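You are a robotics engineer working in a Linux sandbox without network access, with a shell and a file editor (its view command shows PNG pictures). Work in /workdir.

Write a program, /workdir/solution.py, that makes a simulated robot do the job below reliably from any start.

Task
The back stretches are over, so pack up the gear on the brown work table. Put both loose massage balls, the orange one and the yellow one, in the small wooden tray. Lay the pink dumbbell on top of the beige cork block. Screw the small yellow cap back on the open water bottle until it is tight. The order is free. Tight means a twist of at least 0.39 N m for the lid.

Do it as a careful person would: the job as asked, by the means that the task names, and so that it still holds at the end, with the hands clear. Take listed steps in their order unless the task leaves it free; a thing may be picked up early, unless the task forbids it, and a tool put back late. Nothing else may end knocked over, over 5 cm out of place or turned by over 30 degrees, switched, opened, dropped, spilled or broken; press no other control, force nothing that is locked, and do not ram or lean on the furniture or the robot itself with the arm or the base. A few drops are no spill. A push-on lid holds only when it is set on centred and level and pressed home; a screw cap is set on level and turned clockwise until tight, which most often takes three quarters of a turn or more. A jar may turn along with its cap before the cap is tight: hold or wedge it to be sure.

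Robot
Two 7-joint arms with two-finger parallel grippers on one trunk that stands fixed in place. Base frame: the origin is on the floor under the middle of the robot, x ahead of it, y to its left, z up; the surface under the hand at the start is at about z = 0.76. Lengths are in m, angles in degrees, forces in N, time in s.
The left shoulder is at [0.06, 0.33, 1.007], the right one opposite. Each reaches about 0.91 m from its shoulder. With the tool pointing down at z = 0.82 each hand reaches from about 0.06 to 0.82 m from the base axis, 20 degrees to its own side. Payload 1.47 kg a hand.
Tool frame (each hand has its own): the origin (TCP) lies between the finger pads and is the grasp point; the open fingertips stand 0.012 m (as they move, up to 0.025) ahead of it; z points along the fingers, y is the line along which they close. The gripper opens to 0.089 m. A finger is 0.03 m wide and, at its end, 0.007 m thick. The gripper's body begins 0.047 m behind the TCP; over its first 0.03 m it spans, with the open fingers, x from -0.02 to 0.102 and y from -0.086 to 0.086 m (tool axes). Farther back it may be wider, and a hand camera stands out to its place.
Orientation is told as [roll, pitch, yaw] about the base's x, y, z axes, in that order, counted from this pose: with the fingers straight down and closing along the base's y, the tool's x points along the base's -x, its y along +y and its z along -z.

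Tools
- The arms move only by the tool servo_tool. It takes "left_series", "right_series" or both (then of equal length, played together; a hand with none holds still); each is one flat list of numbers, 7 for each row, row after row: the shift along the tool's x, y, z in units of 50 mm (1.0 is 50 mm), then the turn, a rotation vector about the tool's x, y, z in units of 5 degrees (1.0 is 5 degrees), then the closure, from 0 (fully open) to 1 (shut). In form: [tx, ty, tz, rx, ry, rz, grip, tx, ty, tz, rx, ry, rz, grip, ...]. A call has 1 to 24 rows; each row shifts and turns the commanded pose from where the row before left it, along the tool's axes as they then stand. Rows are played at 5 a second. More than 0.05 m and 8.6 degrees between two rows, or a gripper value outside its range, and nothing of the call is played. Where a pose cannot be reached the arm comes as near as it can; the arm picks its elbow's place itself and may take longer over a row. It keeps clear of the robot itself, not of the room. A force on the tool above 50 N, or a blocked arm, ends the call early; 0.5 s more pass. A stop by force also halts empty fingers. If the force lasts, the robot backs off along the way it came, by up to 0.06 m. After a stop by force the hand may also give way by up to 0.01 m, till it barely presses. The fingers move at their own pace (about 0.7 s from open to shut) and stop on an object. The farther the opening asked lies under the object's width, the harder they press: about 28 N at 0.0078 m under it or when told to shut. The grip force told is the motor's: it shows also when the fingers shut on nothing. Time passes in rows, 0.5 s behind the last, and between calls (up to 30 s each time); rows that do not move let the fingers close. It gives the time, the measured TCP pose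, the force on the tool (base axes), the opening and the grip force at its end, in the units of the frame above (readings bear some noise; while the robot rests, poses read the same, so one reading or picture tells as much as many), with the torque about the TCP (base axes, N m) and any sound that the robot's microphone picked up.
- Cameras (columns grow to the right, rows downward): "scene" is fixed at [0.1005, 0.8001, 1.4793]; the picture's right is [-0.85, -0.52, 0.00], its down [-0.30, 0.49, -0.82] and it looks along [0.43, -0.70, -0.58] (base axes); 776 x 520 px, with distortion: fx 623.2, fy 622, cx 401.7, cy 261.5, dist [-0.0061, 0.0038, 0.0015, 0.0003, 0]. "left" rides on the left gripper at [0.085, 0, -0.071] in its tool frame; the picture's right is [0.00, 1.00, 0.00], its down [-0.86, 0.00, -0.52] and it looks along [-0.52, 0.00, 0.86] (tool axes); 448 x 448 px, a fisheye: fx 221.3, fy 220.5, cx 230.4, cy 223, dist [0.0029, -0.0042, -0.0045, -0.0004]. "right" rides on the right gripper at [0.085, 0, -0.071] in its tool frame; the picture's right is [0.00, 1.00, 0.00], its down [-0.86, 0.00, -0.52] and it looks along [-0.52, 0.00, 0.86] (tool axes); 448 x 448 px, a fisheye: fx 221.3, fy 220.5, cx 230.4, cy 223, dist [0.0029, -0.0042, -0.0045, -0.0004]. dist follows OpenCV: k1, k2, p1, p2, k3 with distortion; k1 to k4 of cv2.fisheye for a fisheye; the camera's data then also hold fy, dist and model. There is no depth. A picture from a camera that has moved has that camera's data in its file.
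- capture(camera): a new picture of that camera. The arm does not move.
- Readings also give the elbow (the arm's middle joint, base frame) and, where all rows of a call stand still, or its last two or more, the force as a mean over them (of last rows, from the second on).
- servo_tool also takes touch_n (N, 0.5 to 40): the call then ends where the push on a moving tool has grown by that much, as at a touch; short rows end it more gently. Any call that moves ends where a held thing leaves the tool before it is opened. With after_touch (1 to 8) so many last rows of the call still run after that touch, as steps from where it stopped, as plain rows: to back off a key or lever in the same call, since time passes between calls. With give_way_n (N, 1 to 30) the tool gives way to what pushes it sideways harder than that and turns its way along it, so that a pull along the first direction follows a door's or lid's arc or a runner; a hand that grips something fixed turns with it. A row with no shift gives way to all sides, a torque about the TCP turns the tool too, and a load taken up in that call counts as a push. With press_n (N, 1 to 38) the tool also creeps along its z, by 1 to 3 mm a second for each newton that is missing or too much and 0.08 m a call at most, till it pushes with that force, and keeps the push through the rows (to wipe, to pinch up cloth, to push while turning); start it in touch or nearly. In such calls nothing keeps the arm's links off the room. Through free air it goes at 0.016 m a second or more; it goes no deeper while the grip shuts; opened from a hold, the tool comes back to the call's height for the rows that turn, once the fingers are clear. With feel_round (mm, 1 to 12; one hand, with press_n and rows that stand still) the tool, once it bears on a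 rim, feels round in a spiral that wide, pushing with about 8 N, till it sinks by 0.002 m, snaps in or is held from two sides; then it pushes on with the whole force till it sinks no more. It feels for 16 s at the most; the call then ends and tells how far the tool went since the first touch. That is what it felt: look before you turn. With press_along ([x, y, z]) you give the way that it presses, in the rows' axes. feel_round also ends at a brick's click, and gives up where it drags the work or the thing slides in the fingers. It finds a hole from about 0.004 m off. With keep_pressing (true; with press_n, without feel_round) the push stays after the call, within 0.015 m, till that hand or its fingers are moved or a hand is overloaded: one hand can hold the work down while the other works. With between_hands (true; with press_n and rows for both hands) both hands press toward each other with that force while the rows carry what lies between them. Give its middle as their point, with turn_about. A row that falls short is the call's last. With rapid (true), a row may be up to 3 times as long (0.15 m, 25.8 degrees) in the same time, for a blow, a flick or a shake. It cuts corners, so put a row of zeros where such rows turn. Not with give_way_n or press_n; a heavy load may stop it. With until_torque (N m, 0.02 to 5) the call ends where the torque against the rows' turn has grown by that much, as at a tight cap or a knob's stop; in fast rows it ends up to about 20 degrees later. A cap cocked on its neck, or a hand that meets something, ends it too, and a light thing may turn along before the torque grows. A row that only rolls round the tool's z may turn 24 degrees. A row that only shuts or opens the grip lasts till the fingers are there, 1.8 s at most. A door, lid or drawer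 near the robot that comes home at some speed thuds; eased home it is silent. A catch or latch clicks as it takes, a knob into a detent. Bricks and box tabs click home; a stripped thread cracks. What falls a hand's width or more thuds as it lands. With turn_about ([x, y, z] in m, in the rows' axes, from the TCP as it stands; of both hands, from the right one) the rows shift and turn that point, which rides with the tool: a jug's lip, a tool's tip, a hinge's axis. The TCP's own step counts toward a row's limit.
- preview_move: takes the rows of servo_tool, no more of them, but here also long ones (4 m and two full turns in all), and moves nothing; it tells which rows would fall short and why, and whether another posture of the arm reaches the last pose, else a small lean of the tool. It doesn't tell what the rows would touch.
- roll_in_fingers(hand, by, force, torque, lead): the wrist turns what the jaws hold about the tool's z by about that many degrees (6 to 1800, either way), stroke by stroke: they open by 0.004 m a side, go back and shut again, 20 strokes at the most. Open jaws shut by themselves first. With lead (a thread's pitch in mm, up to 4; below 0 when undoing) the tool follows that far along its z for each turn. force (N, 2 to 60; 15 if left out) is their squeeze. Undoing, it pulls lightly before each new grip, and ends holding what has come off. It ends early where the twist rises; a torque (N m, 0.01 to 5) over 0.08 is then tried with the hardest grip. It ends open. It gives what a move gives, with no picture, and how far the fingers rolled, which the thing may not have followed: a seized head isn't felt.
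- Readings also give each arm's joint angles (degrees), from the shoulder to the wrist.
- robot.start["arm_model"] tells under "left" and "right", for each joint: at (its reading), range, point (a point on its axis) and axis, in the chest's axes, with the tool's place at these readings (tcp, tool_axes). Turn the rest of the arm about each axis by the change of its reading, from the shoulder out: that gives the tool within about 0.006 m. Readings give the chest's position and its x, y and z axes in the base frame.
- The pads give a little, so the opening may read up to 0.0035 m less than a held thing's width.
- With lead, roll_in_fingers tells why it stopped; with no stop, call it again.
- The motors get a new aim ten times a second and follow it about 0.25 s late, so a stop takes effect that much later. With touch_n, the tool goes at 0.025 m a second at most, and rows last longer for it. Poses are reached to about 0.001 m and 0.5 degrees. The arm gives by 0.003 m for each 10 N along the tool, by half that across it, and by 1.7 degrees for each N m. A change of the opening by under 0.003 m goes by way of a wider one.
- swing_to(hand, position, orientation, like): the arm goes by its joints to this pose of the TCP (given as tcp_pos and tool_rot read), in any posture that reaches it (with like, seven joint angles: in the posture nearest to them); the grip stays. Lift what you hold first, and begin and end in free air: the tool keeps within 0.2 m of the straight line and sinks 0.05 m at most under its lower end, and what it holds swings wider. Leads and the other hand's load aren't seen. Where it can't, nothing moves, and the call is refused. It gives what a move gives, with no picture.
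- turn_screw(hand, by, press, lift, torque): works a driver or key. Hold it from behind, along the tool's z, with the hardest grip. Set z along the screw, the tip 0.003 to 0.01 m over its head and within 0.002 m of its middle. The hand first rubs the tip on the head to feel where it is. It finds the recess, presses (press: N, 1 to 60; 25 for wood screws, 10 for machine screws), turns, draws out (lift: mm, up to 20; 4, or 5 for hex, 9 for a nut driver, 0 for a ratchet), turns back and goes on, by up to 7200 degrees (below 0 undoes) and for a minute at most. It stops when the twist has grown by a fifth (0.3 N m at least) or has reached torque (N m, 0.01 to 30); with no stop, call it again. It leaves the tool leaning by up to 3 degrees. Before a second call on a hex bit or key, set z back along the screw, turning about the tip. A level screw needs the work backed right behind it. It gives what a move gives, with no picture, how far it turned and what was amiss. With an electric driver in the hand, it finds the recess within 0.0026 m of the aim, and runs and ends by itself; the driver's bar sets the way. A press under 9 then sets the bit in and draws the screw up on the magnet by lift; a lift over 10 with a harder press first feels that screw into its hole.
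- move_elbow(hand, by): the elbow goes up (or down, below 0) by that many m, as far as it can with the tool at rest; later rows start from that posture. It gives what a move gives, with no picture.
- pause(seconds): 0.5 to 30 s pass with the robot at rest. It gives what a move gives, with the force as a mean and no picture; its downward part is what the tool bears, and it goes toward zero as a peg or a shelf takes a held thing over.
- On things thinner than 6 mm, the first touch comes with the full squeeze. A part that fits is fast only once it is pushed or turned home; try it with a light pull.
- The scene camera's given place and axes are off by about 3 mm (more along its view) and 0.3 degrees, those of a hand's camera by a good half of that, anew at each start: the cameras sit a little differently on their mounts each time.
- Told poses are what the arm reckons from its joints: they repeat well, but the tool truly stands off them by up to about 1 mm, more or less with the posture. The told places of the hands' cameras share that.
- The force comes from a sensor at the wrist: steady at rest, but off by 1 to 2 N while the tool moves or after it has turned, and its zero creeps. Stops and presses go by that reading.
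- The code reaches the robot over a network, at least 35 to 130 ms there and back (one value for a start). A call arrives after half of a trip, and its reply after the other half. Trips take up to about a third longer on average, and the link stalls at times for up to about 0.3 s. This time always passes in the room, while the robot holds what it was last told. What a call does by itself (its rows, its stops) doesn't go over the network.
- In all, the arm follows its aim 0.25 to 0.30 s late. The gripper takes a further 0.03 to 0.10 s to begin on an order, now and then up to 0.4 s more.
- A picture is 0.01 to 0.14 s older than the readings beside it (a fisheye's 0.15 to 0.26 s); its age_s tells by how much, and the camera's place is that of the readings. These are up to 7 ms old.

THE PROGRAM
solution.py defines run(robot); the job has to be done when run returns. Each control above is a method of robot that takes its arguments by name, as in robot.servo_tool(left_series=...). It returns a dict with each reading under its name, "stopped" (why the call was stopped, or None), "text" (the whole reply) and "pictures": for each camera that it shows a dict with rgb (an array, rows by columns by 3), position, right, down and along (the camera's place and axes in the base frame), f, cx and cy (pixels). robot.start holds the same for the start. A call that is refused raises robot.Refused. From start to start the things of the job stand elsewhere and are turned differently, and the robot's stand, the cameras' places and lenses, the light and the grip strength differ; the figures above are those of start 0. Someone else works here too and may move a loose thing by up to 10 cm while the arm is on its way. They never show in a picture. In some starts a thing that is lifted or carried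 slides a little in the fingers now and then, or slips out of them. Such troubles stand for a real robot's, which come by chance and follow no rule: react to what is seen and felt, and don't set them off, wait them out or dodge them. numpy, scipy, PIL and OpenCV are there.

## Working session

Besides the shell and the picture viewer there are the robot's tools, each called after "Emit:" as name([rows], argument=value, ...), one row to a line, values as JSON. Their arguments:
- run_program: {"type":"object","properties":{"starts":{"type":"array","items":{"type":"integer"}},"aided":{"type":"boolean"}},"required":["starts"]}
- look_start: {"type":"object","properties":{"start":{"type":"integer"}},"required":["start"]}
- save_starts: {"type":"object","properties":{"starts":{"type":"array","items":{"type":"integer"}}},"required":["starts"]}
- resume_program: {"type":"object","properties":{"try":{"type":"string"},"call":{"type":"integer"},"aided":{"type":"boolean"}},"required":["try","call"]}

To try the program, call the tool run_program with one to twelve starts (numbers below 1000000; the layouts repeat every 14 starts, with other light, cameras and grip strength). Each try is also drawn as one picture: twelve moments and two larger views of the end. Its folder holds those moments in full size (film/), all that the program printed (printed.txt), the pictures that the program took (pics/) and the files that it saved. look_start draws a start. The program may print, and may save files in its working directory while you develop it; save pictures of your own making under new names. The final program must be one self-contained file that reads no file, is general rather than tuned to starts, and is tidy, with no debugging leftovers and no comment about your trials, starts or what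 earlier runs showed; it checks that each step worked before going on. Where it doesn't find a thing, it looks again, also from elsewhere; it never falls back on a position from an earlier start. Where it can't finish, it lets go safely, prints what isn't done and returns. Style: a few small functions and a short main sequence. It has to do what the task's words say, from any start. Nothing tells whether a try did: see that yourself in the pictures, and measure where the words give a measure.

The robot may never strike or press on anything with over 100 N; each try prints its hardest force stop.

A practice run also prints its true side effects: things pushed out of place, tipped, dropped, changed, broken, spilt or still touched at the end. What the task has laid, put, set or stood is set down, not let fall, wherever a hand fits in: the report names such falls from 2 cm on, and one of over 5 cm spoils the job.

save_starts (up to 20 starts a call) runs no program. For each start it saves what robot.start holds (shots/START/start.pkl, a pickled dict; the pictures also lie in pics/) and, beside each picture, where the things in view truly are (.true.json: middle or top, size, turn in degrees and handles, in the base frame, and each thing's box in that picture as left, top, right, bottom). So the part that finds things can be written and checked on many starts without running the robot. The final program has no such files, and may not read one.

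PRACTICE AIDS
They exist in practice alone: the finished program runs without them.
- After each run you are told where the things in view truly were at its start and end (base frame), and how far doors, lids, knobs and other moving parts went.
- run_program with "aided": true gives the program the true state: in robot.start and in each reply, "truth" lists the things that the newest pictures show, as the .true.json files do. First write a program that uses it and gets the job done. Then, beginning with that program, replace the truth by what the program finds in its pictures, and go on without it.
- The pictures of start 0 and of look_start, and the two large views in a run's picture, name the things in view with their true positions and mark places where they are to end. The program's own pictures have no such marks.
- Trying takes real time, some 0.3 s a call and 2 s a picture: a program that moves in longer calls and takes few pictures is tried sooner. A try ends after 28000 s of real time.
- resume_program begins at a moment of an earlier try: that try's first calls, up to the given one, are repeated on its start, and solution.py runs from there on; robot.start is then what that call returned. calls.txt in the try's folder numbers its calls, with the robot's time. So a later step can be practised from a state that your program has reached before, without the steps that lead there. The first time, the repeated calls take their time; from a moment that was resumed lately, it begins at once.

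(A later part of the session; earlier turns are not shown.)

View /workdir/dev/m0.png

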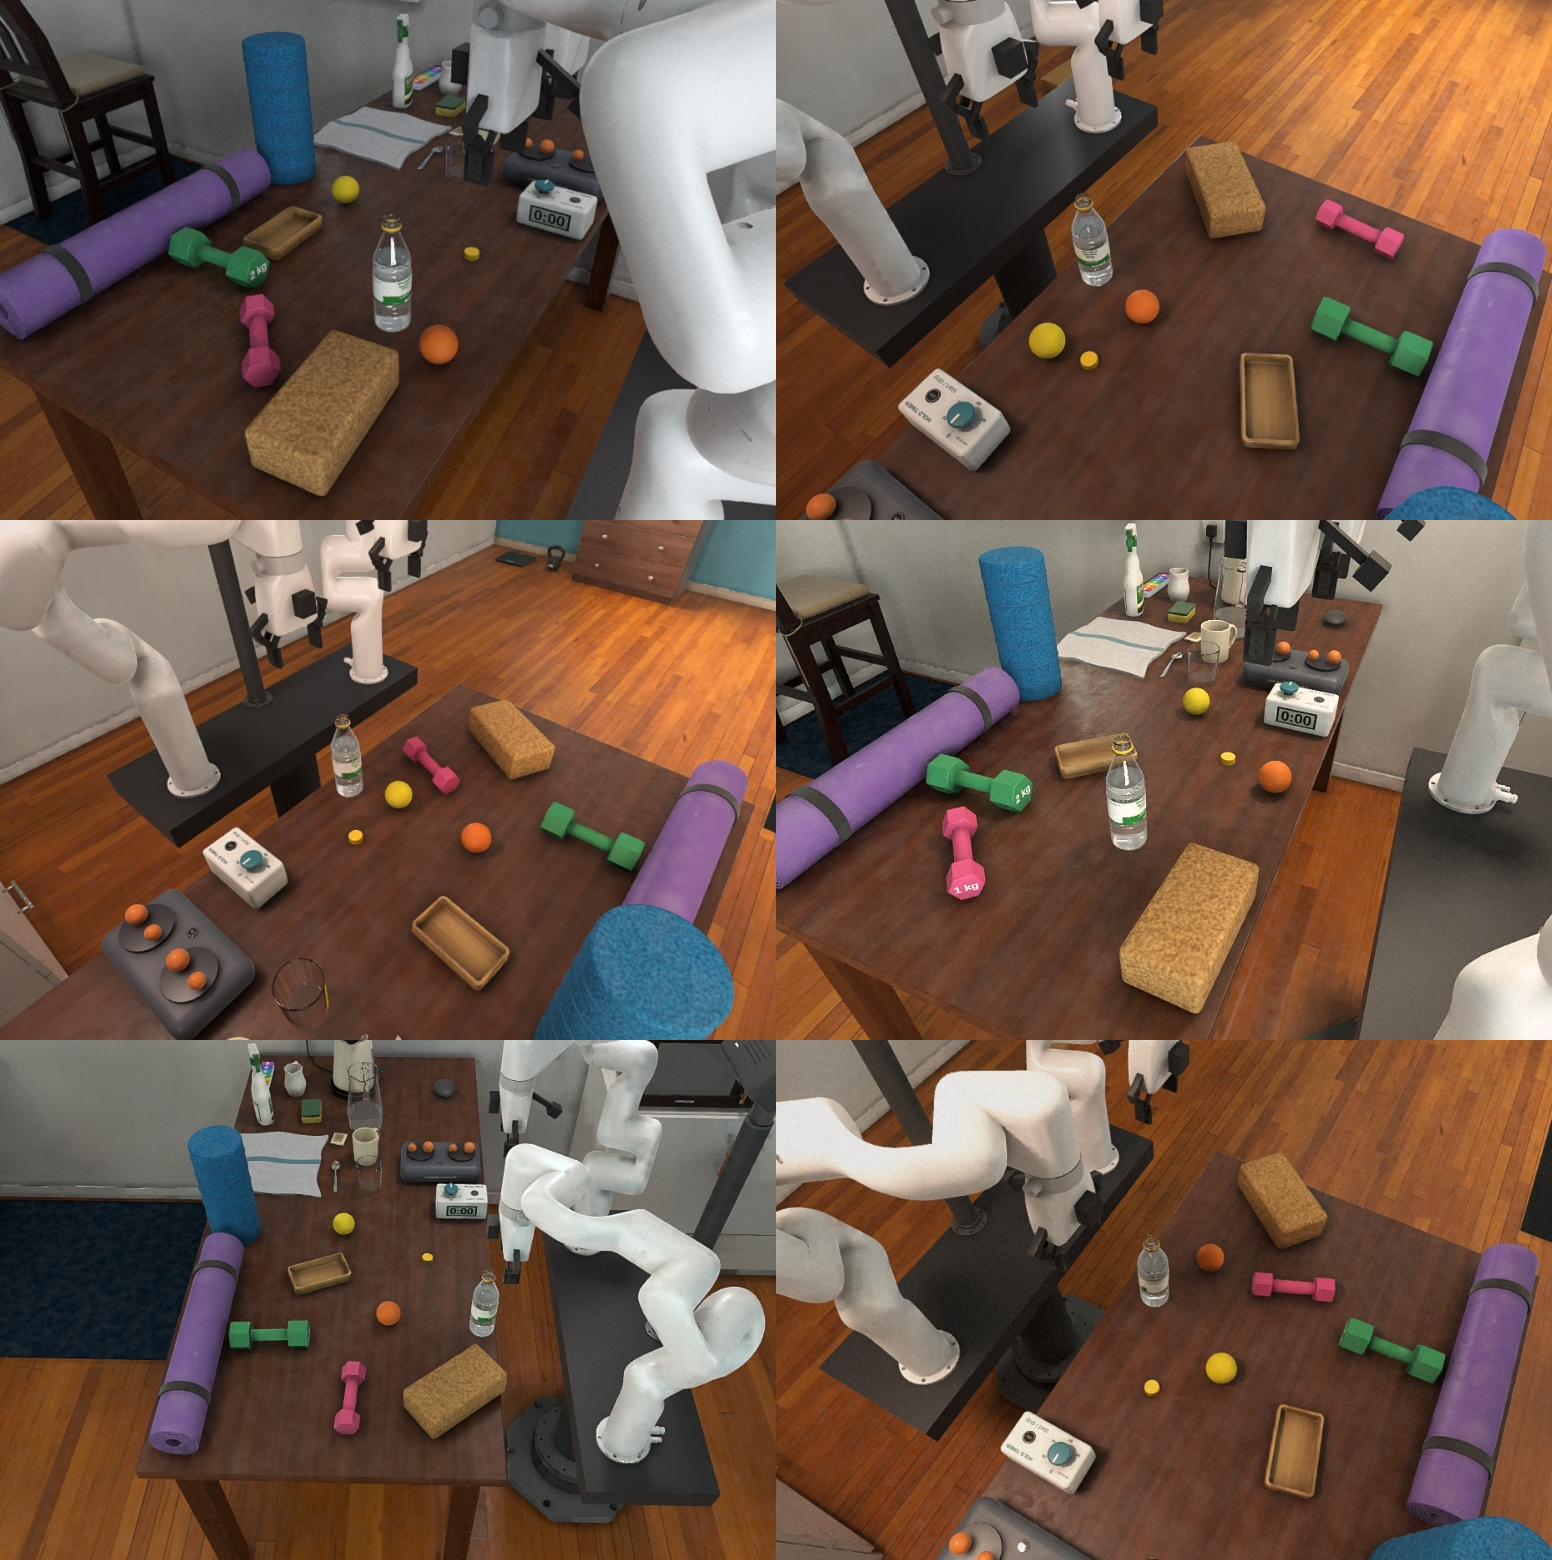

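View /workdir/dev/m1.png

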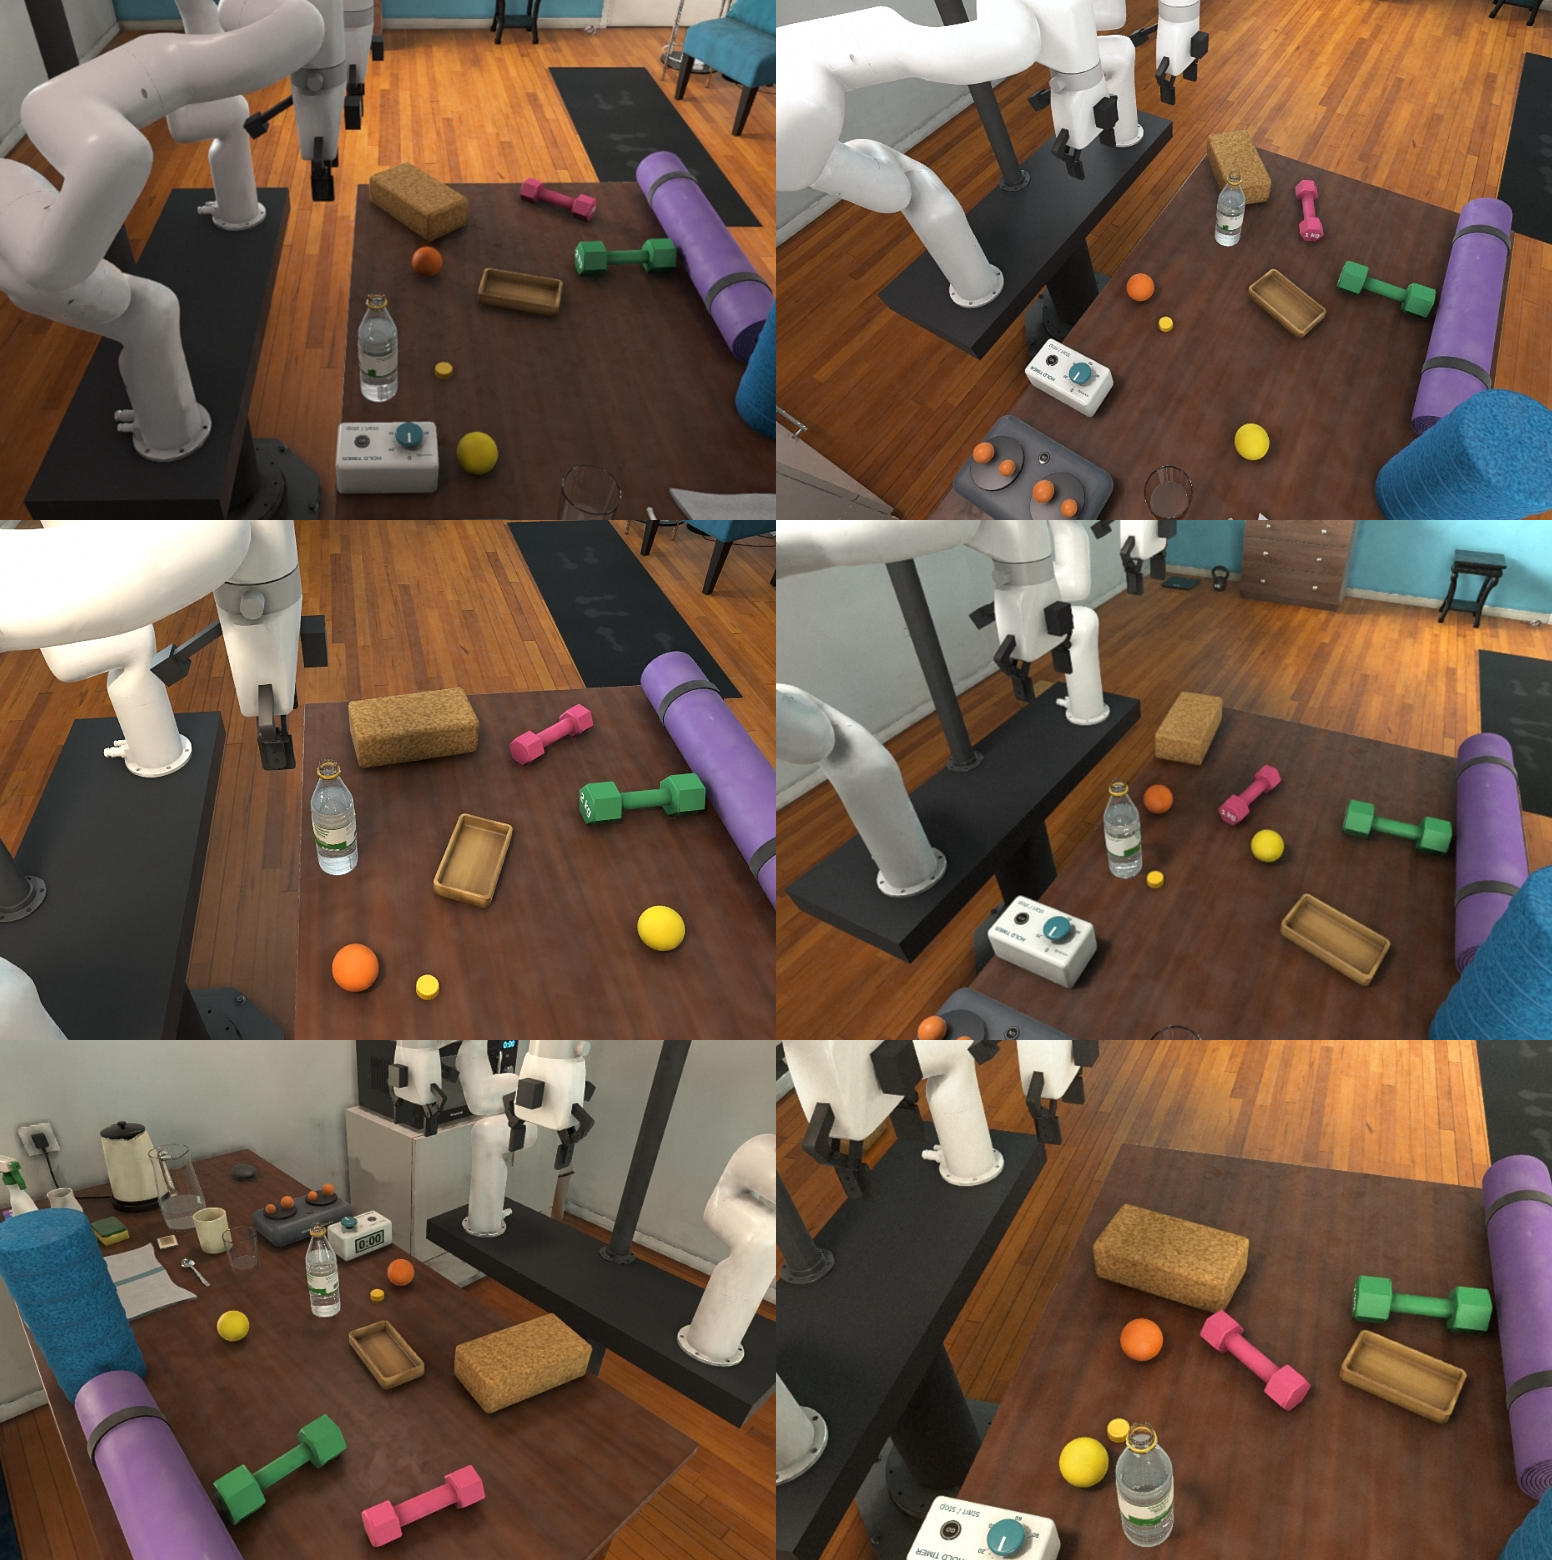

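View /workdir/dev/m2.png

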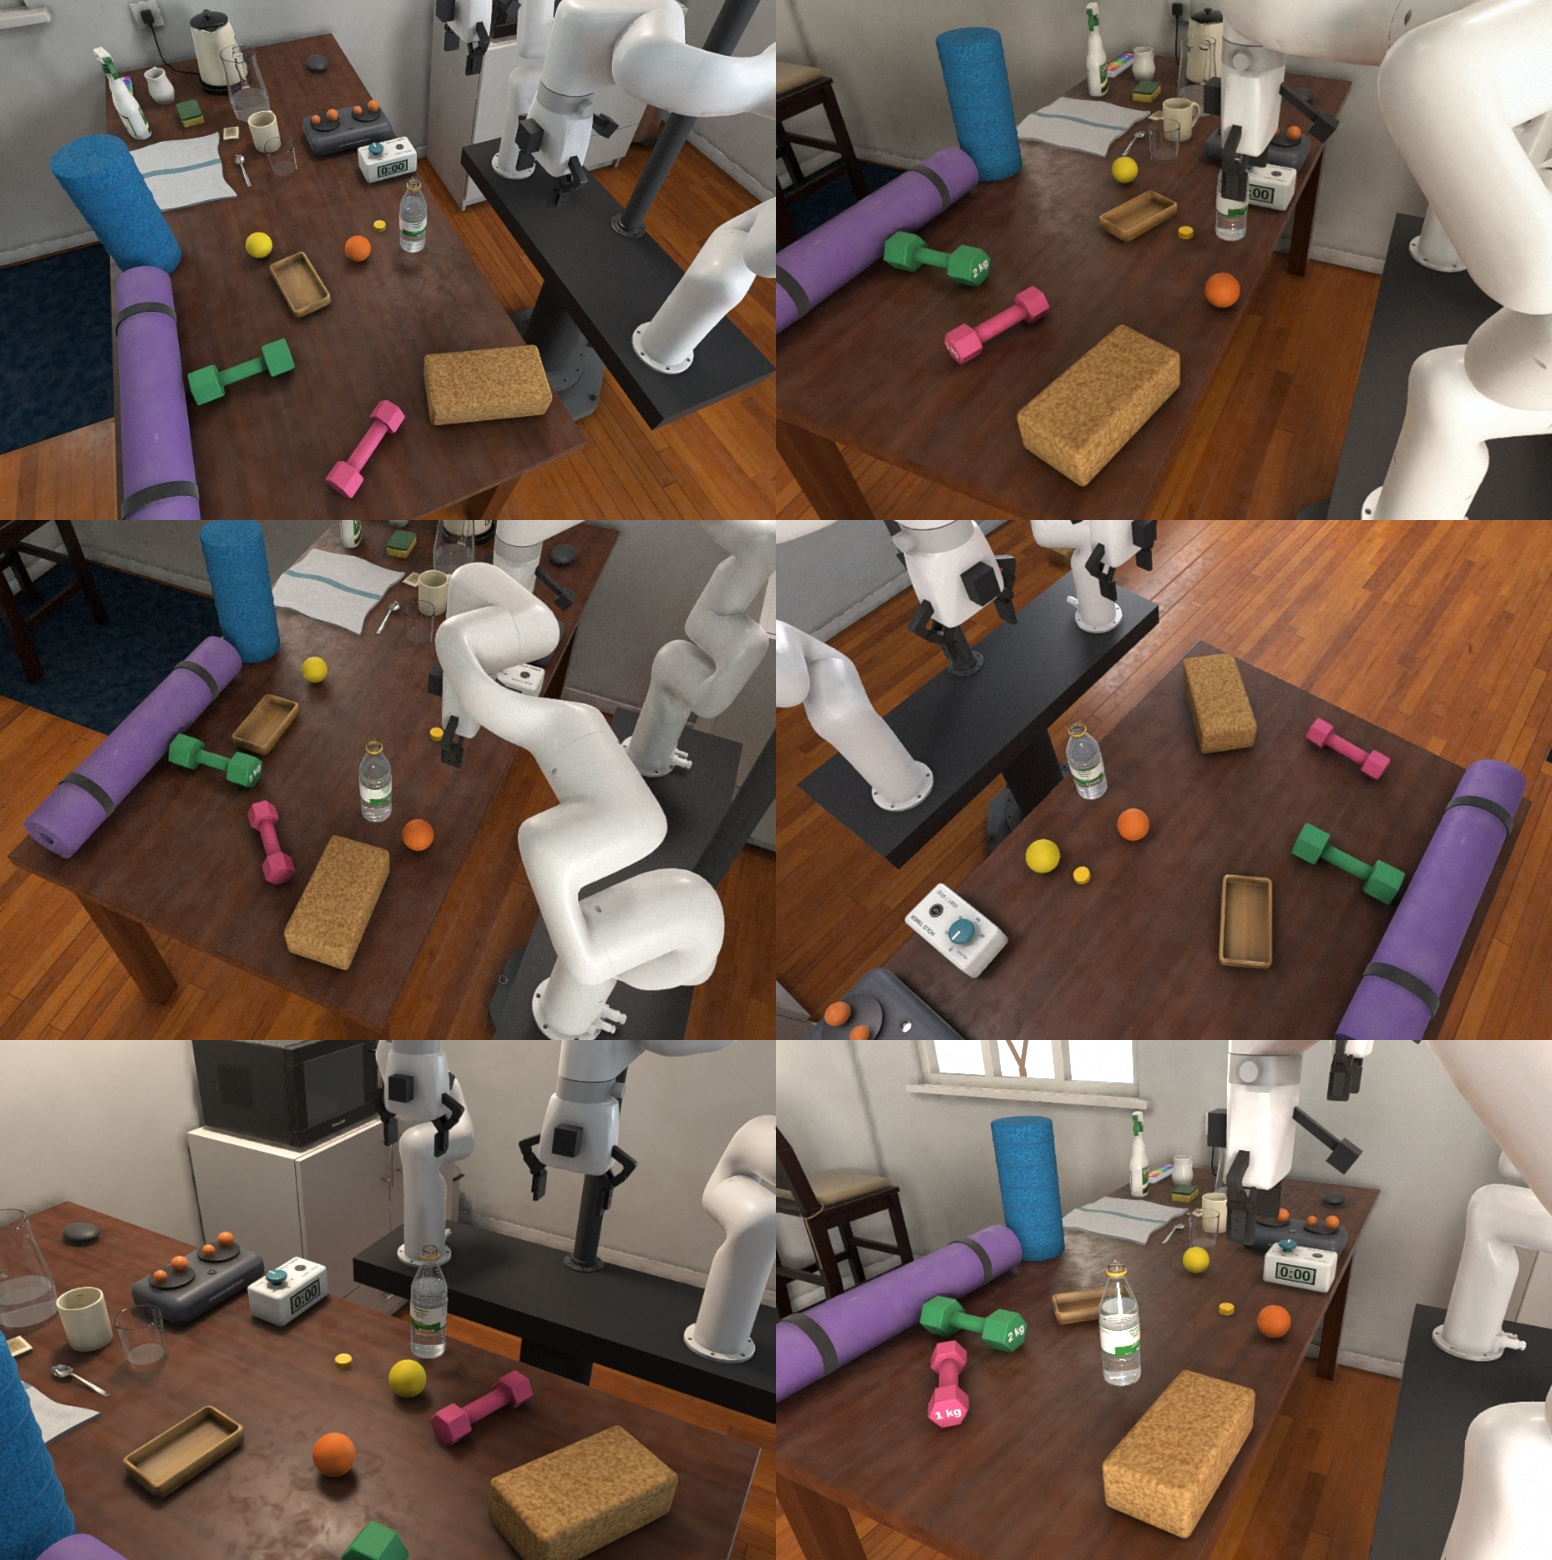

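```bash
cd /workdir; cat > dev/base.py <<'E'
import numpy as np, time, pickle
from scipy.spatial.transform import Rotation as Rot
DOWN=np.diag([-1.,1,-1])
def rot(rpy): return Rot.from_euler('xyz',rpy,degrees=True).as_matrix()@DOWN
def rpy(R): return Rot.from_matrix(R@DOWN).as_euler('xyz',degrees=True)
class B:
    def __init__(s,robot):
        s.r=robot; s.s=dict(robot.start); s.g={'left':0.,'right':0.}; s.n=0
    def up(s,o,show=True):
        s.s.update(o)
        if show: print(o['text'].replace('\n',' | '), '\n   STOP',o['stopped'], list(o.get('pictures',{})))
        return o
    def pose(s,h): return np.array(s.s[h+'_tcp_pos']),rot(s.s[h+'_tool_rot'])
    def rows(s,h,p,R=None,step=0.04,ang=7.5):
        p0,R0=s.pose(h); R=R0 if R is None else R; p=np.array(p,float)
        rv=Rot.from_matrix(R0.T@R).as_rotvec()
        n=int(max(1,np.ceil(np.linalg.norm(p-p0)/step),np.ceil(np.degrees(np.linalg.norm(rv))/ang)))
        out=[]
        for i in range(n):
            Ri=R0@Rot.from_rotvec(rv*i/n).as_matrix()
            out.append([*(Ri.T@(p-p0)/n/0.05),*(np.degrees(rv)/n/5),s.g[h]])
        return out
    def go(s,h,p,R=None,step=0.04,ang=7.5,**k):
        rows=s.rows(h,p,R,step,ang)
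        for i in range(0,len(rows),24):
            o=s.up(s.r.servo_tool(**{h+'_series':[float(v) for r in rows[i:i+24] for v in r]},**k))
            if o['stopped']: break
        return o
    def grip(s,h,g,n=1):
        s.g[h]=g
        return s.up(s.r.servo_tool(**{h+'_series':[0,0,0,0,0,0,g]*n}))
    def cap(s,c,name):
        o=s.r.capture(camera=c); s.up(o,False)
        pickle.dump({k:v for k,v in o.items()},open(f'{name}.pkl','wb'))
        return o
    def truth(s,name): return [t for t in s.r.start['truth'] if t['name']==name]
E
cat dev/base.py - > solution.py <<'E'
def run(robot):
    import os,sys
    print(os.getcwd(), os.path.exists('/workdir/dev/base.py'), sys.version, os.cpu_count())
    b=B(robot)
    print(robot.start.get('truth'))
    o=robot.preview_move(right_series=[-8,0,0,0,0,0,0, -4,0,0,0,0,0,0]); print({k:v for k,v in o.items() if k!='pictures'})
    o=b.cap('right','a0'); print({k:v for k,v in o.items() if k not in('pictures','truth')})
    b.go('left',[0.35,0.35,1.15])
    b.go('right',[0.52,-0.17,0.95],rot([0,0,0])); b.cap('right','a1')
    b.go('right',[0.52,-0.17,0.84],rot([0,0,0])); b.cap('right','a2'); b.cap('scene','s2')
    b.grip('right',0.3); b.cap('right','a3')
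    b.grip('right',0.6); b.cap('right','a4')
    b.grip('right',1); b.cap('right','a5'); b.cap('scene','s5')
    b.grip('right',0)
    b.go('right',[0.52,-0.17,0.84],rot([0,0,90])); b.cap('right','a6'); b.cap('scene','s6')
    b.go('right',[0.52,-0.17,1.06],rot([0,0,0]))
    b.go('right',[0.55,0.086,1.04],rot([0,0,0])); b.cap('right','a7'); b.cap('scene','s7')
    b.go('right',[0.6,-0.15,1.15],rot([0,-20,0])); b.cap('right','a8')
    b.go('right',[0.78,-0.08,0.95],rot([0,-45,20])); b.cap('right','a9')
    b.go('right',[0.86,-0.06,0.86],rot([0,-60,20])); b.cap('right','a10'); b.cap('scene','s10')
    b.go('right',[0.89,-0.05,0.83],rot([0,-60,20])); b.cap('right','a11'); b.cap('scene','s11')
    b.go('right',[0.91,-0.04,0.83],rot([0,-60,20]))
    b.go('right',[0.6,-0.15,1.1],rot([0,0,0]))
    b.go('left',[0.6,0.25,1.15],rot([0,-20,0])); b.cap('left','a12')
E
```

```text
(no output)
```

Emit:
run_program(starts=[0], aided=true)

```text
start 0: the program ran to its end; ended at 37 s after 37 calls; force stops 0; side effects: hold timer was pushed out of place; picture: runs/002_start0/film.png
truly, at the start (base frame, m): massage ball middle [0.437, 0.127, 0.791], turned 27.0 degrees; wooden tray middle [0.89, -0.028, 0.774], turned -89.0 degrees; massage ball middle [0.869, -0.224, 0.791], turned 93.0 degrees; dumbbell middle [0.701, 0.261, 0.785], turned 45.0 degrees; cork block middle [0.508, 0.328, 0.798], turned 95.0 degrees; water bottle middle [0.55, 0.086, 0.866], turned -107.0 degrees; lid middle [0.52, -0.17, 0.766], turned -90.0 degrees; timer dial middle [0.453, -0.378, 0.843], turned to 0.0 degrees (shut 0.0, open 240.0); timer start button middle [0.383, -0.378, 0.83], slid to -0.0 (shut 0.0, open 0.002); hold timer middle [0.42, -0.38, 0.795],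 turned -180.0 degrees
truly, at the end (base frame, m): massage ball middle [0.437, 0.127, 0.791], turned 27.0 degrees; wooden tray middle [0.89, -0.028, 0.774], turned -89.0 degrees; massage ball middle [0.869, -0.224, 0.791], turned 93.0 degrees; dumbbell middle [0.701, 0.261, 0.785], turned 45.0 degrees; cork block middle [0.508, 0.328, 0.798], turned 95.0 degrees; water bottle middle [0.55, 0.086, 0.866], turned -107.0 degrees; lid middle [0.52, -0.17, 0.766], turned -90.0 degrees; timer dial middle [0.448, -0.322, 0.843], turned to 0.8 degrees (shut 0.0, open 240.0); timer start button middle [0.378, -0.321, 0.83], slid to -0.0 (shut 0.0, open 0.002); hold timer middle [0.415, -0.324, 0.795], turned 179.0 degrees
truly, parts that move: timer dial turns from 0 (shut) to 240 (open) degrees: 0 at the start, 0 to 0.8 on the way, 0.8 at the end; timer start button slides from 0 (shut) to 2 (open) mm: -0 at the start, -0 to -0 on the way, -0 at the end; massager power button slides from 0 (shut) to 2 (open) mm: -0 at the start, -0 to -0 on the way, -0 at the end; left massage head turns from 0 (shut) to 360 (open) degrees: -0 at the start, -0 to -0 on the way, -0 at the end; right massage head turns from 0 (shut) to 360 (open) degrees: 0 at the start, 0 to 0 on the way, 0 at the end
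proached as far as the arm can: row 2 (row 2: the arm is stretched; short by 0.017 m and 1.0 degrees) | right joints allow a turn about the tool's z of: [340.0, -20.0] | the right forearm leant on something, up to 55 N | chest position: [-0.0002, -0.0002, 1.0069] | chest axes: [[1.0, 0.0001, 0.0], [-0.0001, 1.0, 0.0], [0.0, 0.0, 1.0]] | hardest press of base, trunk or arm so far: 55 N | stops so far: 3 | stopped in row 2 (right hand): the arm was blocked (forearm on something outside); the commanded pose is now the measured one 
   STOP stopped in row 2 (right hand): the arm was blocked (forearm on something outside); the commanded pose is now the measured one []
time: 35.0 | left_tcp_pos: [0.3498, 0.3503, 1.15] | left_tool_rot: [0.0, 0.0, 0.0] | left_ft_force: [0.1, 0.3, -0.7] | left_wrist_torque: [-0.04, 0.01, 0.01] | left_grip_width: 0.0887 | left_finger_force: 0.0 | left_joint angles: [58.9, -46.6, -33.6, 114.9, -24.6, 105.0, -152.4] | left_elbow: [-0.01, 0.502, 1.2401] | right_tcp_pos: [0.6005, -0.1497, 1.0999] | right_tool_rot: [0.1, -0.4, -0.1] | right_ft_force: [-0.3, -0.1, -0.3] | right_wrist_torque: [0.01, -0.03, 0.02] | right_grip_width: 0.0887 | right_finger_force: 0.1 | right_joint angles: [-26.3, 53.0, 97.2, 64.9, -57.8, 109.9, -133.1] | right_elbow: [0.2889, -0.3851, 1.189] | right joints allow a turn about the tool's z of: [330.0, -40.0] | chest position: [-0.0002, -0.0001, 1.0069] | chest axes: [[1.0, 0.0, -0.0001], [0.0, 1.0, -0.0001], [0.0001, 0.0001, 1.0]] | hardest press of base, trunk or arm so far: 55 N | stops so far: 3 
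   STOP None []
time: 37.2 | left_tcp_pos: [0.5996, 0.2491, 1.1499] | left_tool_rot: [0.1, -20.0, -0.3] | left_ft_force: [-0.3, 0.1, 0.0] | left_wrist_torque: [-0.03, -0.03, -0.02] | left_grip_width: 0.0887 | left_finger_force: 0.2 | left_joint angles: [80.2, -4.5, -67.4, 95.3, -9.0, 67.1, -166.0] | left_elbow: [0.1068, 0.3409, 1.3011] | right_tcp_pos: [0.5998, -0.1499, 1.1003] | right_tool_rot: [0.1, -0.2, 0.0] | right_ft_force: [0.0, -0.1, 0.1] | right_wrist_torque: [0.0, 0.0, 0.01] | right_grip_width: 0.0887 | right_finger_force: 0.1 | right_joint angles: [-26.1, 52.9, 97.1, 64.6, -57.7, 110.2, -133.2] | right_elbow: [0.289, -0.3839, 1.1891] | left joints allow a turn about the tool's z of: [40.0, -340.0] | chest position: [-0.0002, -0.0003, 1.0069] | chest axes: [[1.0, -0.0001, 0.0], [0.0001, 1.0, 0.0001], [0.0, -0.0001, 1.0]] | hardest press of base, trunk or arm so far: 55 N | stops so far: 3 
   STOP None []
```

```bash
cd /workdir; ls runs/002_start0 runs/002_start0/pics | head -70 | tr '\n' ' '; sed -n '1p;3,4p' runs/002_start0/printed.txt | cut -c1-1500; python3 - <<'E'
for l in open('/workdir/runs/002_start0/printed.txt').read().split('\n')[4:]:
    if l.startswith('time'):
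        print(' | '.join(x.replace('right_','') for x in l.split(' | ') if not x.startswith(('left','chest','right_wrist','right joints','stops so','hardest'))))
E
```

```text
runs/002_start0: a0.pkl a1.pkl a10.pkl a11.pkl a12.pkl a2.pkl a3.pkl a4.pkl a5.pkl a6.pkl a7.pkl a8.pkl a9.pkl calls.txt film film.png pics printed.txt s10.pkl s11.pkl s2.pkl s5.pkl s6.pkl s7.pkl solution.py  runs/002_start0/pics: 000_left.json 000_left.png 000_right.json 000_right.png 000_scene.json 000_scene.png 002_right.json 002_right.png 005_right.json 005_right.png 008_right.json 008_right.png 009_scene.json 009_scene.png 011_right.json 011_right.png 013_right.json 013_right.png 015_right.json 015_right.png 016_scene.json 016_scene.png 019_right.json 019_right.png 021_scene.json 021_scene.png 025_right.json 025_right.png 026_scene.json 026_scene.png 028_right.json 028_right.png 031_right.json 031_right.png 033_right.json 033_right.png 034_scene.json 034_scene.png 036_right.json 036_right.png 037_scene.json 037_scene.png /workdir/runs/002_start0 True 3.13.15 (main, Aug  5 2026, 12:25:43) [GCC 15.3.0] 2
{'stopped': None, 'text': 'right hand would fall short: row 1, 2 (row 1: the arm is stretched; short by 0.156 m and 0.0 degrees; no clear posture reaches the last pose from here)', 'right hand would fall short': 'row 1, 2 (row 1: the arm is stretched; short by 0.156 m and 0.0 degrees; no clear posture reaches the last pose from here)', 'truth': [{'name': 'massage ball', 'centre': [0.437, 0.127, 0.791], 'size': [0.063, 0.063, 0.063], 'yaw': 27.0, 'tilt': 0, 'foot_top_z': [0.76, 0.823]}, {'name': 'wooden tray', 'centre': [0.89, -0.028, 0.774], 'size': [0.16, 0.09, 0.028], 'yaw': -89.0, 'tilt': 0, 'foot_top_z': [0.76, 0.788]}, {'name': 'massage ball', 'centre': [0.869, -0.224, 0.791], 'size': [0.063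, 0.063, 0.063], 'yaw': 93.0, 'tilt': 0, 'foot_top_z': [0.76, 0.823]}, {'name': 'dumbbell', 'centre': [0.701, 0.261, 0.785], 'size': [0.058, 0.176, 0.05], 'yaw': 45.0, 'tilt': 0, 'foot_top_z': [0.76, 0.81]}, {'name': 'cork block', 'centre': [0.508, 0.328, 0.798], 'size': [0.228, 0.12, 0.076], 'yaw': 95.0, 'tilt': 0, 'foot_top_z': [0.76, 0.836]}, {'name': 'water bottle', 'centre': [0.55, 0.086, 0.866], 'size': [0.064, 0.064, 0.213], 'yaw': -107.0, 'tilt': 0, 'foot_top_z': [0.76, 0.973]}, {'name': 'lid', 'centre': [0.52, -0.17, 0.766], 'size': [0.032, 0.032, 0.013], 'yaw': -90.0, 'tilt': 0, 'foot_top_z': [0.76, 0.773]}, {'name': 'timer dial', 'centre': [0.453, -0.378, 0.843], 'handles': [[0.453, -0.378, 0.846]], 'moves': 'turns', 'axis': [0.0, 0.0, -1.0], 'pivot': [0.453, -0.378, 0.83],
{'stopped': None, 'text': 'taken', 'taken': ''}
time: 1.9 | tcp_pos: [0.3768, -0.1056, 1.1377] | tool_rot: [0.0, -0.1, -0.1] | ft_force: [-0.2, -0.1, -0.3] | grip_width: 0.0887 | finger_force: 0.1 | joint angles: [52.9, -16.5, -14.2, 105.2, -4.0, 90.7, -140.7] | elbow: [0.049, -0.3651, 1.3019]
time: 3.9 | tcp_pos: [0.5202, -0.1702, 0.9501] | tool_rot: [0.0, 0.0, -0.1] | ft_force: [0.0, 0.0, -0.1] | grip_width: 0.0887 | finger_force: 0.0 | joint angles: [44.0, 4.7, -25.6, 114.7, 2.4, 61.0, -162.5] | elbow: [0.127, -0.297, 1.2951]
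time: 5.2 | tcp_pos: [0.5195, -0.1707, 0.84] | tool_rot: [0.0, 0.0, -0.1] | ft_force: [-0.1, -0.2, -0.2] | grip_width: 0.0887 | finger_force: 0.1 | joint angles: [41.4, 14.2, -22.9, 123.0, 7.9, 44.2, -166.5] | elbow: [0.163, -0.2669, 1.2791]
time: 6.4 | tcp_pos: [0.5192, -0.1703, 0.8399] | tool_rot: [0.0, 0.0, -0.1] | ft_force: [0.2, -0.1, -0.1] | mean force: [0.0, -0.06, -0.08] | grip_width: 0.0619 | finger_force: 0.0 | joint angles: [41.4, 14.2, -22.9, 123.1, 7.9, 44.0, -166.4] | elbow: [0.1618, -0.267, 1.2791]
time: 7.5 | tcp_pos: [0.5191, -0.1702, 0.841] | tool_rot: [0.0, 0.0, -0.1] | ft_force: [-0.1, -0.1, -0.2] | mean force: [-0.01, -0.03, -0.06] | grip_width: 0.036 | finger_force: 0.1 | joint angles: [41.4, 14.0, -22.9, 123.1, 7.8, 44.2, -166.4] | elbow: [0.162, -0.2671, 1.28]
time: 8.8 | tcp_pos: [0.5193, -0.1702, 0.8401] | tool_rot: [0.0, 0.0, -0.1] | ft_force: [0.1, 0.0, 0.0] | mean force: [-0.06, 0.03, -0.02] | grip_width: 0.0 | finger_force: 23.1 | joint angles: [41.4, 14.2, -22.8, 123.1, 7.9, 44.0, -166.4] | elbow: [0.1619, -0.267, 1.2789]
time: 10.4 | tcp_pos: [0.5193, -0.1701, 0.8401] | tool_rot: [0.0, 0.0, -0.1] | ft_force: [0.0, 0.2, -0.1] | mean force: [-0.05, 0.02, 0.01] | grip_width: 0.0887 | finger_force: 0.1 | joint angles: [41.4, 14.2, -22.8, 123.1, 7.9, 44.0, -166.4] | elbow: [0.1619, -0.267, 1.2789]
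time: 13.9 | tcp_pos: [0.52, -0.169, 0.8394] | tool_rot: [0.0, -0.1, 62.8] | ft_force: [-1.2, 3.8, -2.0] | grip_width: 0.0887 | finger_force: 0.0 | joint angles: [-48.1, 95.8, 104.9, 116.2, -88.7, 105.8, -175.3] | elbow: [0.2929, -0.5141, 0.9909] | right hand out of reach, approached as far as the arm can: row 10 (row 10: joint 7 at its end (1 is at the shoulder); short by 0.0 m and 7.0 degrees)
time: 17.3 | tcp_pos: [0.5206, -0.1711, 1.0604] | tool_rot: [-0.1, 0.2, -0.1] | ft_force: [-0.1, 0.1, -0.2] | grip_width: 0.0887 | finger_force: 0.0 | joint angles: [-39.4, 72.6, 120.9, 93.3, -68.1, 118.4, -115.6] | elbow: [0.2981, -0.468, 1.1211]
time: 20.2 | tcp_pos: [0.5502, 0.0854, 1.0402] | tool_rot: [0.1, 0.1, -0.1] | ft_force: [0.1, 0.0, -0.2] | grip_width: 0.0887 | finger_force: 0.1 | joint angles: [13.2, 65.2, 98.5, 44.4, -77.5, 113.1, -117.8] | elbow: [0.3038, -0.2189, 1.137]
time: 23.2 | tcp_pos: [0.5996, -0.1486, 1.151] | tool_rot: [0.0, -20.4, 0.3] | ft_force: [-0.2, -0.2, 0.0] | grip_width: 0.0887 | finger_force: 0.0 | joint angles: [-35.0, 61.7, 119.5, 83.4, -80.4, 108.5, -124.5] | elbow: [0.287, -0.434, 1.1691]
time: 25.6 | tcp_pos: [0.7792, -0.0804, 0.9493] | tool_rot: [-0.4, -44.9, 20.1] | ft_force: [-0.6, 1.1, -0.3] | grip_width: 0.0887 | finger_force: 0.1 | joint angles: [-30.7, 86.9, 98.2, 85.7, -115.3, 62.5, -139.5] | elbow: [0.338, -0.4339, 1.0301]
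time: 28.2 | tcp_pos: [0.8652, -0.0636, 0.8815] | tool_rot: [-0.3, -60.7, 19.9] | ft_force: [-1.1, 0.8, -0.2] | grip_width: 0.0887 | finger_force: 0.0 | joint angles: [-18.4, 95.2, 89.3, 61.4, -132.4, 34.4, -135.2] | elbow: [0.3531, -0.372, 0.9797] | the right forearm leant on something, up to 55 N | stopped in row 4 (right hand): the arm was blocked (forearm on something outside); the commanded pose is now the measured one 
time: 30.2 | tcp_pos: [0.8869, -0.0567, 0.8702] | tool_rot: [-1.4, -61.6, 20.6] | ft_force: [-1.1, 0.8, -0.6] | grip_width: 0.0887 | finger_force: 0.1 | joint angles: [-10.1, 93.5, 82.6, 47.4, -125.0, 26.8, -137.4] | elbow: [0.3569, -0.33, 0.982] | the right forearm leant on something, up to 53 N | stopped in row 2 (right hand): the arm was blocked (forearm on something outside); the commanded pose is now the measured one 
time: 32.3 | tcp_pos: [0.9073, -0.0505, 0.8862] | tool_rot: [-1.3, -61.9, 21.0] | ft_force: [-0.6, 0.6, 0.1] | grip_width: 0.0887 | finger_force: 0.2 | joint angles: [1.0, 95.2, 87.1, 29.3, -113.8, 24.5, -153.6] | elbow: [0.351, -0.272, 0.9781] | right hand out of reach, approached as far as the arm can: row 2 (row 2: the arm is stretched; short by 0.017 m and 1.0 degrees) | the right forearm leant on something, up to 55 N | stopped in row 2 (right hand): the arm was blocked (forearm on something outside); the commanded pose is now the measured one 
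time: 35.0 | tcp_pos: [0.6005, -0.1497, 1.0999] | tool_rot: [0.1, -0.4, -0.1] | ft_force: [-0.3, -0.1, -0.3] | grip_width: 0.0887 | finger_force: 0.1 | joint angles: [-26.3, 53.0, 97.2, 64.9, -57.8, 109.9, -133.1] | elbow: [0.2889, -0.3851, 1.189]
time: 37.2 | tcp_pos: [0.5998, -0.1499, 1.1003] | tool_rot: [0.1, -0.2, 0.0] | ft_force: [0.0, -0.1, 0.1] | grip_width: 0.0887 | finger_force: 0.1 | joint angles: [-26.1, 52.9, 97.1, 64.6, -57.7, 110.2, -133.2] | elbow: [0.289, -0.3839, 1.1891]
```

View /workdir/runs/002_start0/film.png

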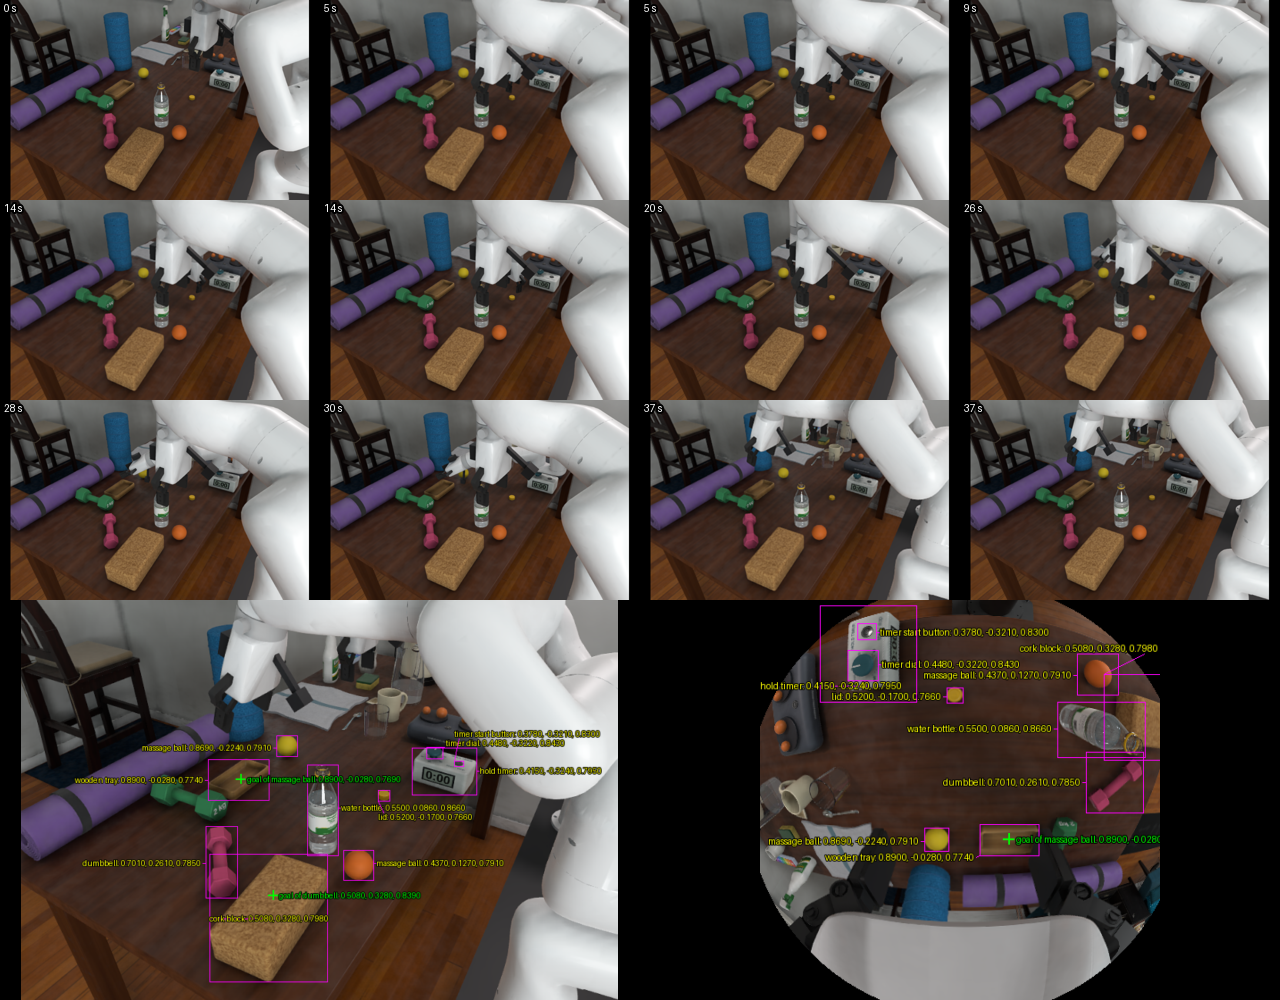

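```bash
cd /workdir; cat > dev/mont.py <<'E'
import sys,pickle,numpy as np
from PIL import Image, ImageDraw
def load(f):
    if f.endswith('.pkl'):
        return Image.fromarray(list(pickle.load(open(f,'rb'))['pictures'].values())[0]['rgb'])
    return Image.open(f).convert('RGB')
def mont(ims,cols,out,scale=1,names=None):
    ims=[Image.fromarray(i) if isinstance(i,np.ndarray) else i for i in ims]
    ims=[i.resize((int(i.width*scale),int(i.height*scale)),Image.LANCZOS) for i in ims]
    w=max(i.width for i in ims);h=max(i.height for i in ims)
    M=Image.new('RGB',(w*cols,h*((len(ims)+cols-1)//cols)))
    for k,i in enumerate(ims):
        M.paste(i,(w*(k%cols),h*(k//cols)))
        if names: ImageDraw.Draw(M).text((w*(k%cols)+3,h*(k//cols)+3),str(names[k]),fill=(0,255,255))
    M.save(out)
if __name__=='__main__':
    mont([load(f) for f in sys.argv[3:]],int(sys.argv[1]),'/workdir/dev/m.png',float(sys.argv[2]),[f.split('/')[-1] for f in sys.argv[3:]])
E
cd runs/002_start0; python3 ../../dev/mont.py 3 1.15 a1.pkl a2.pkl a4.pkl a5.pkl a7.pkl a8.pkl a9.pkl a10.pkl a12.pkl
```

```text
(no output)
```

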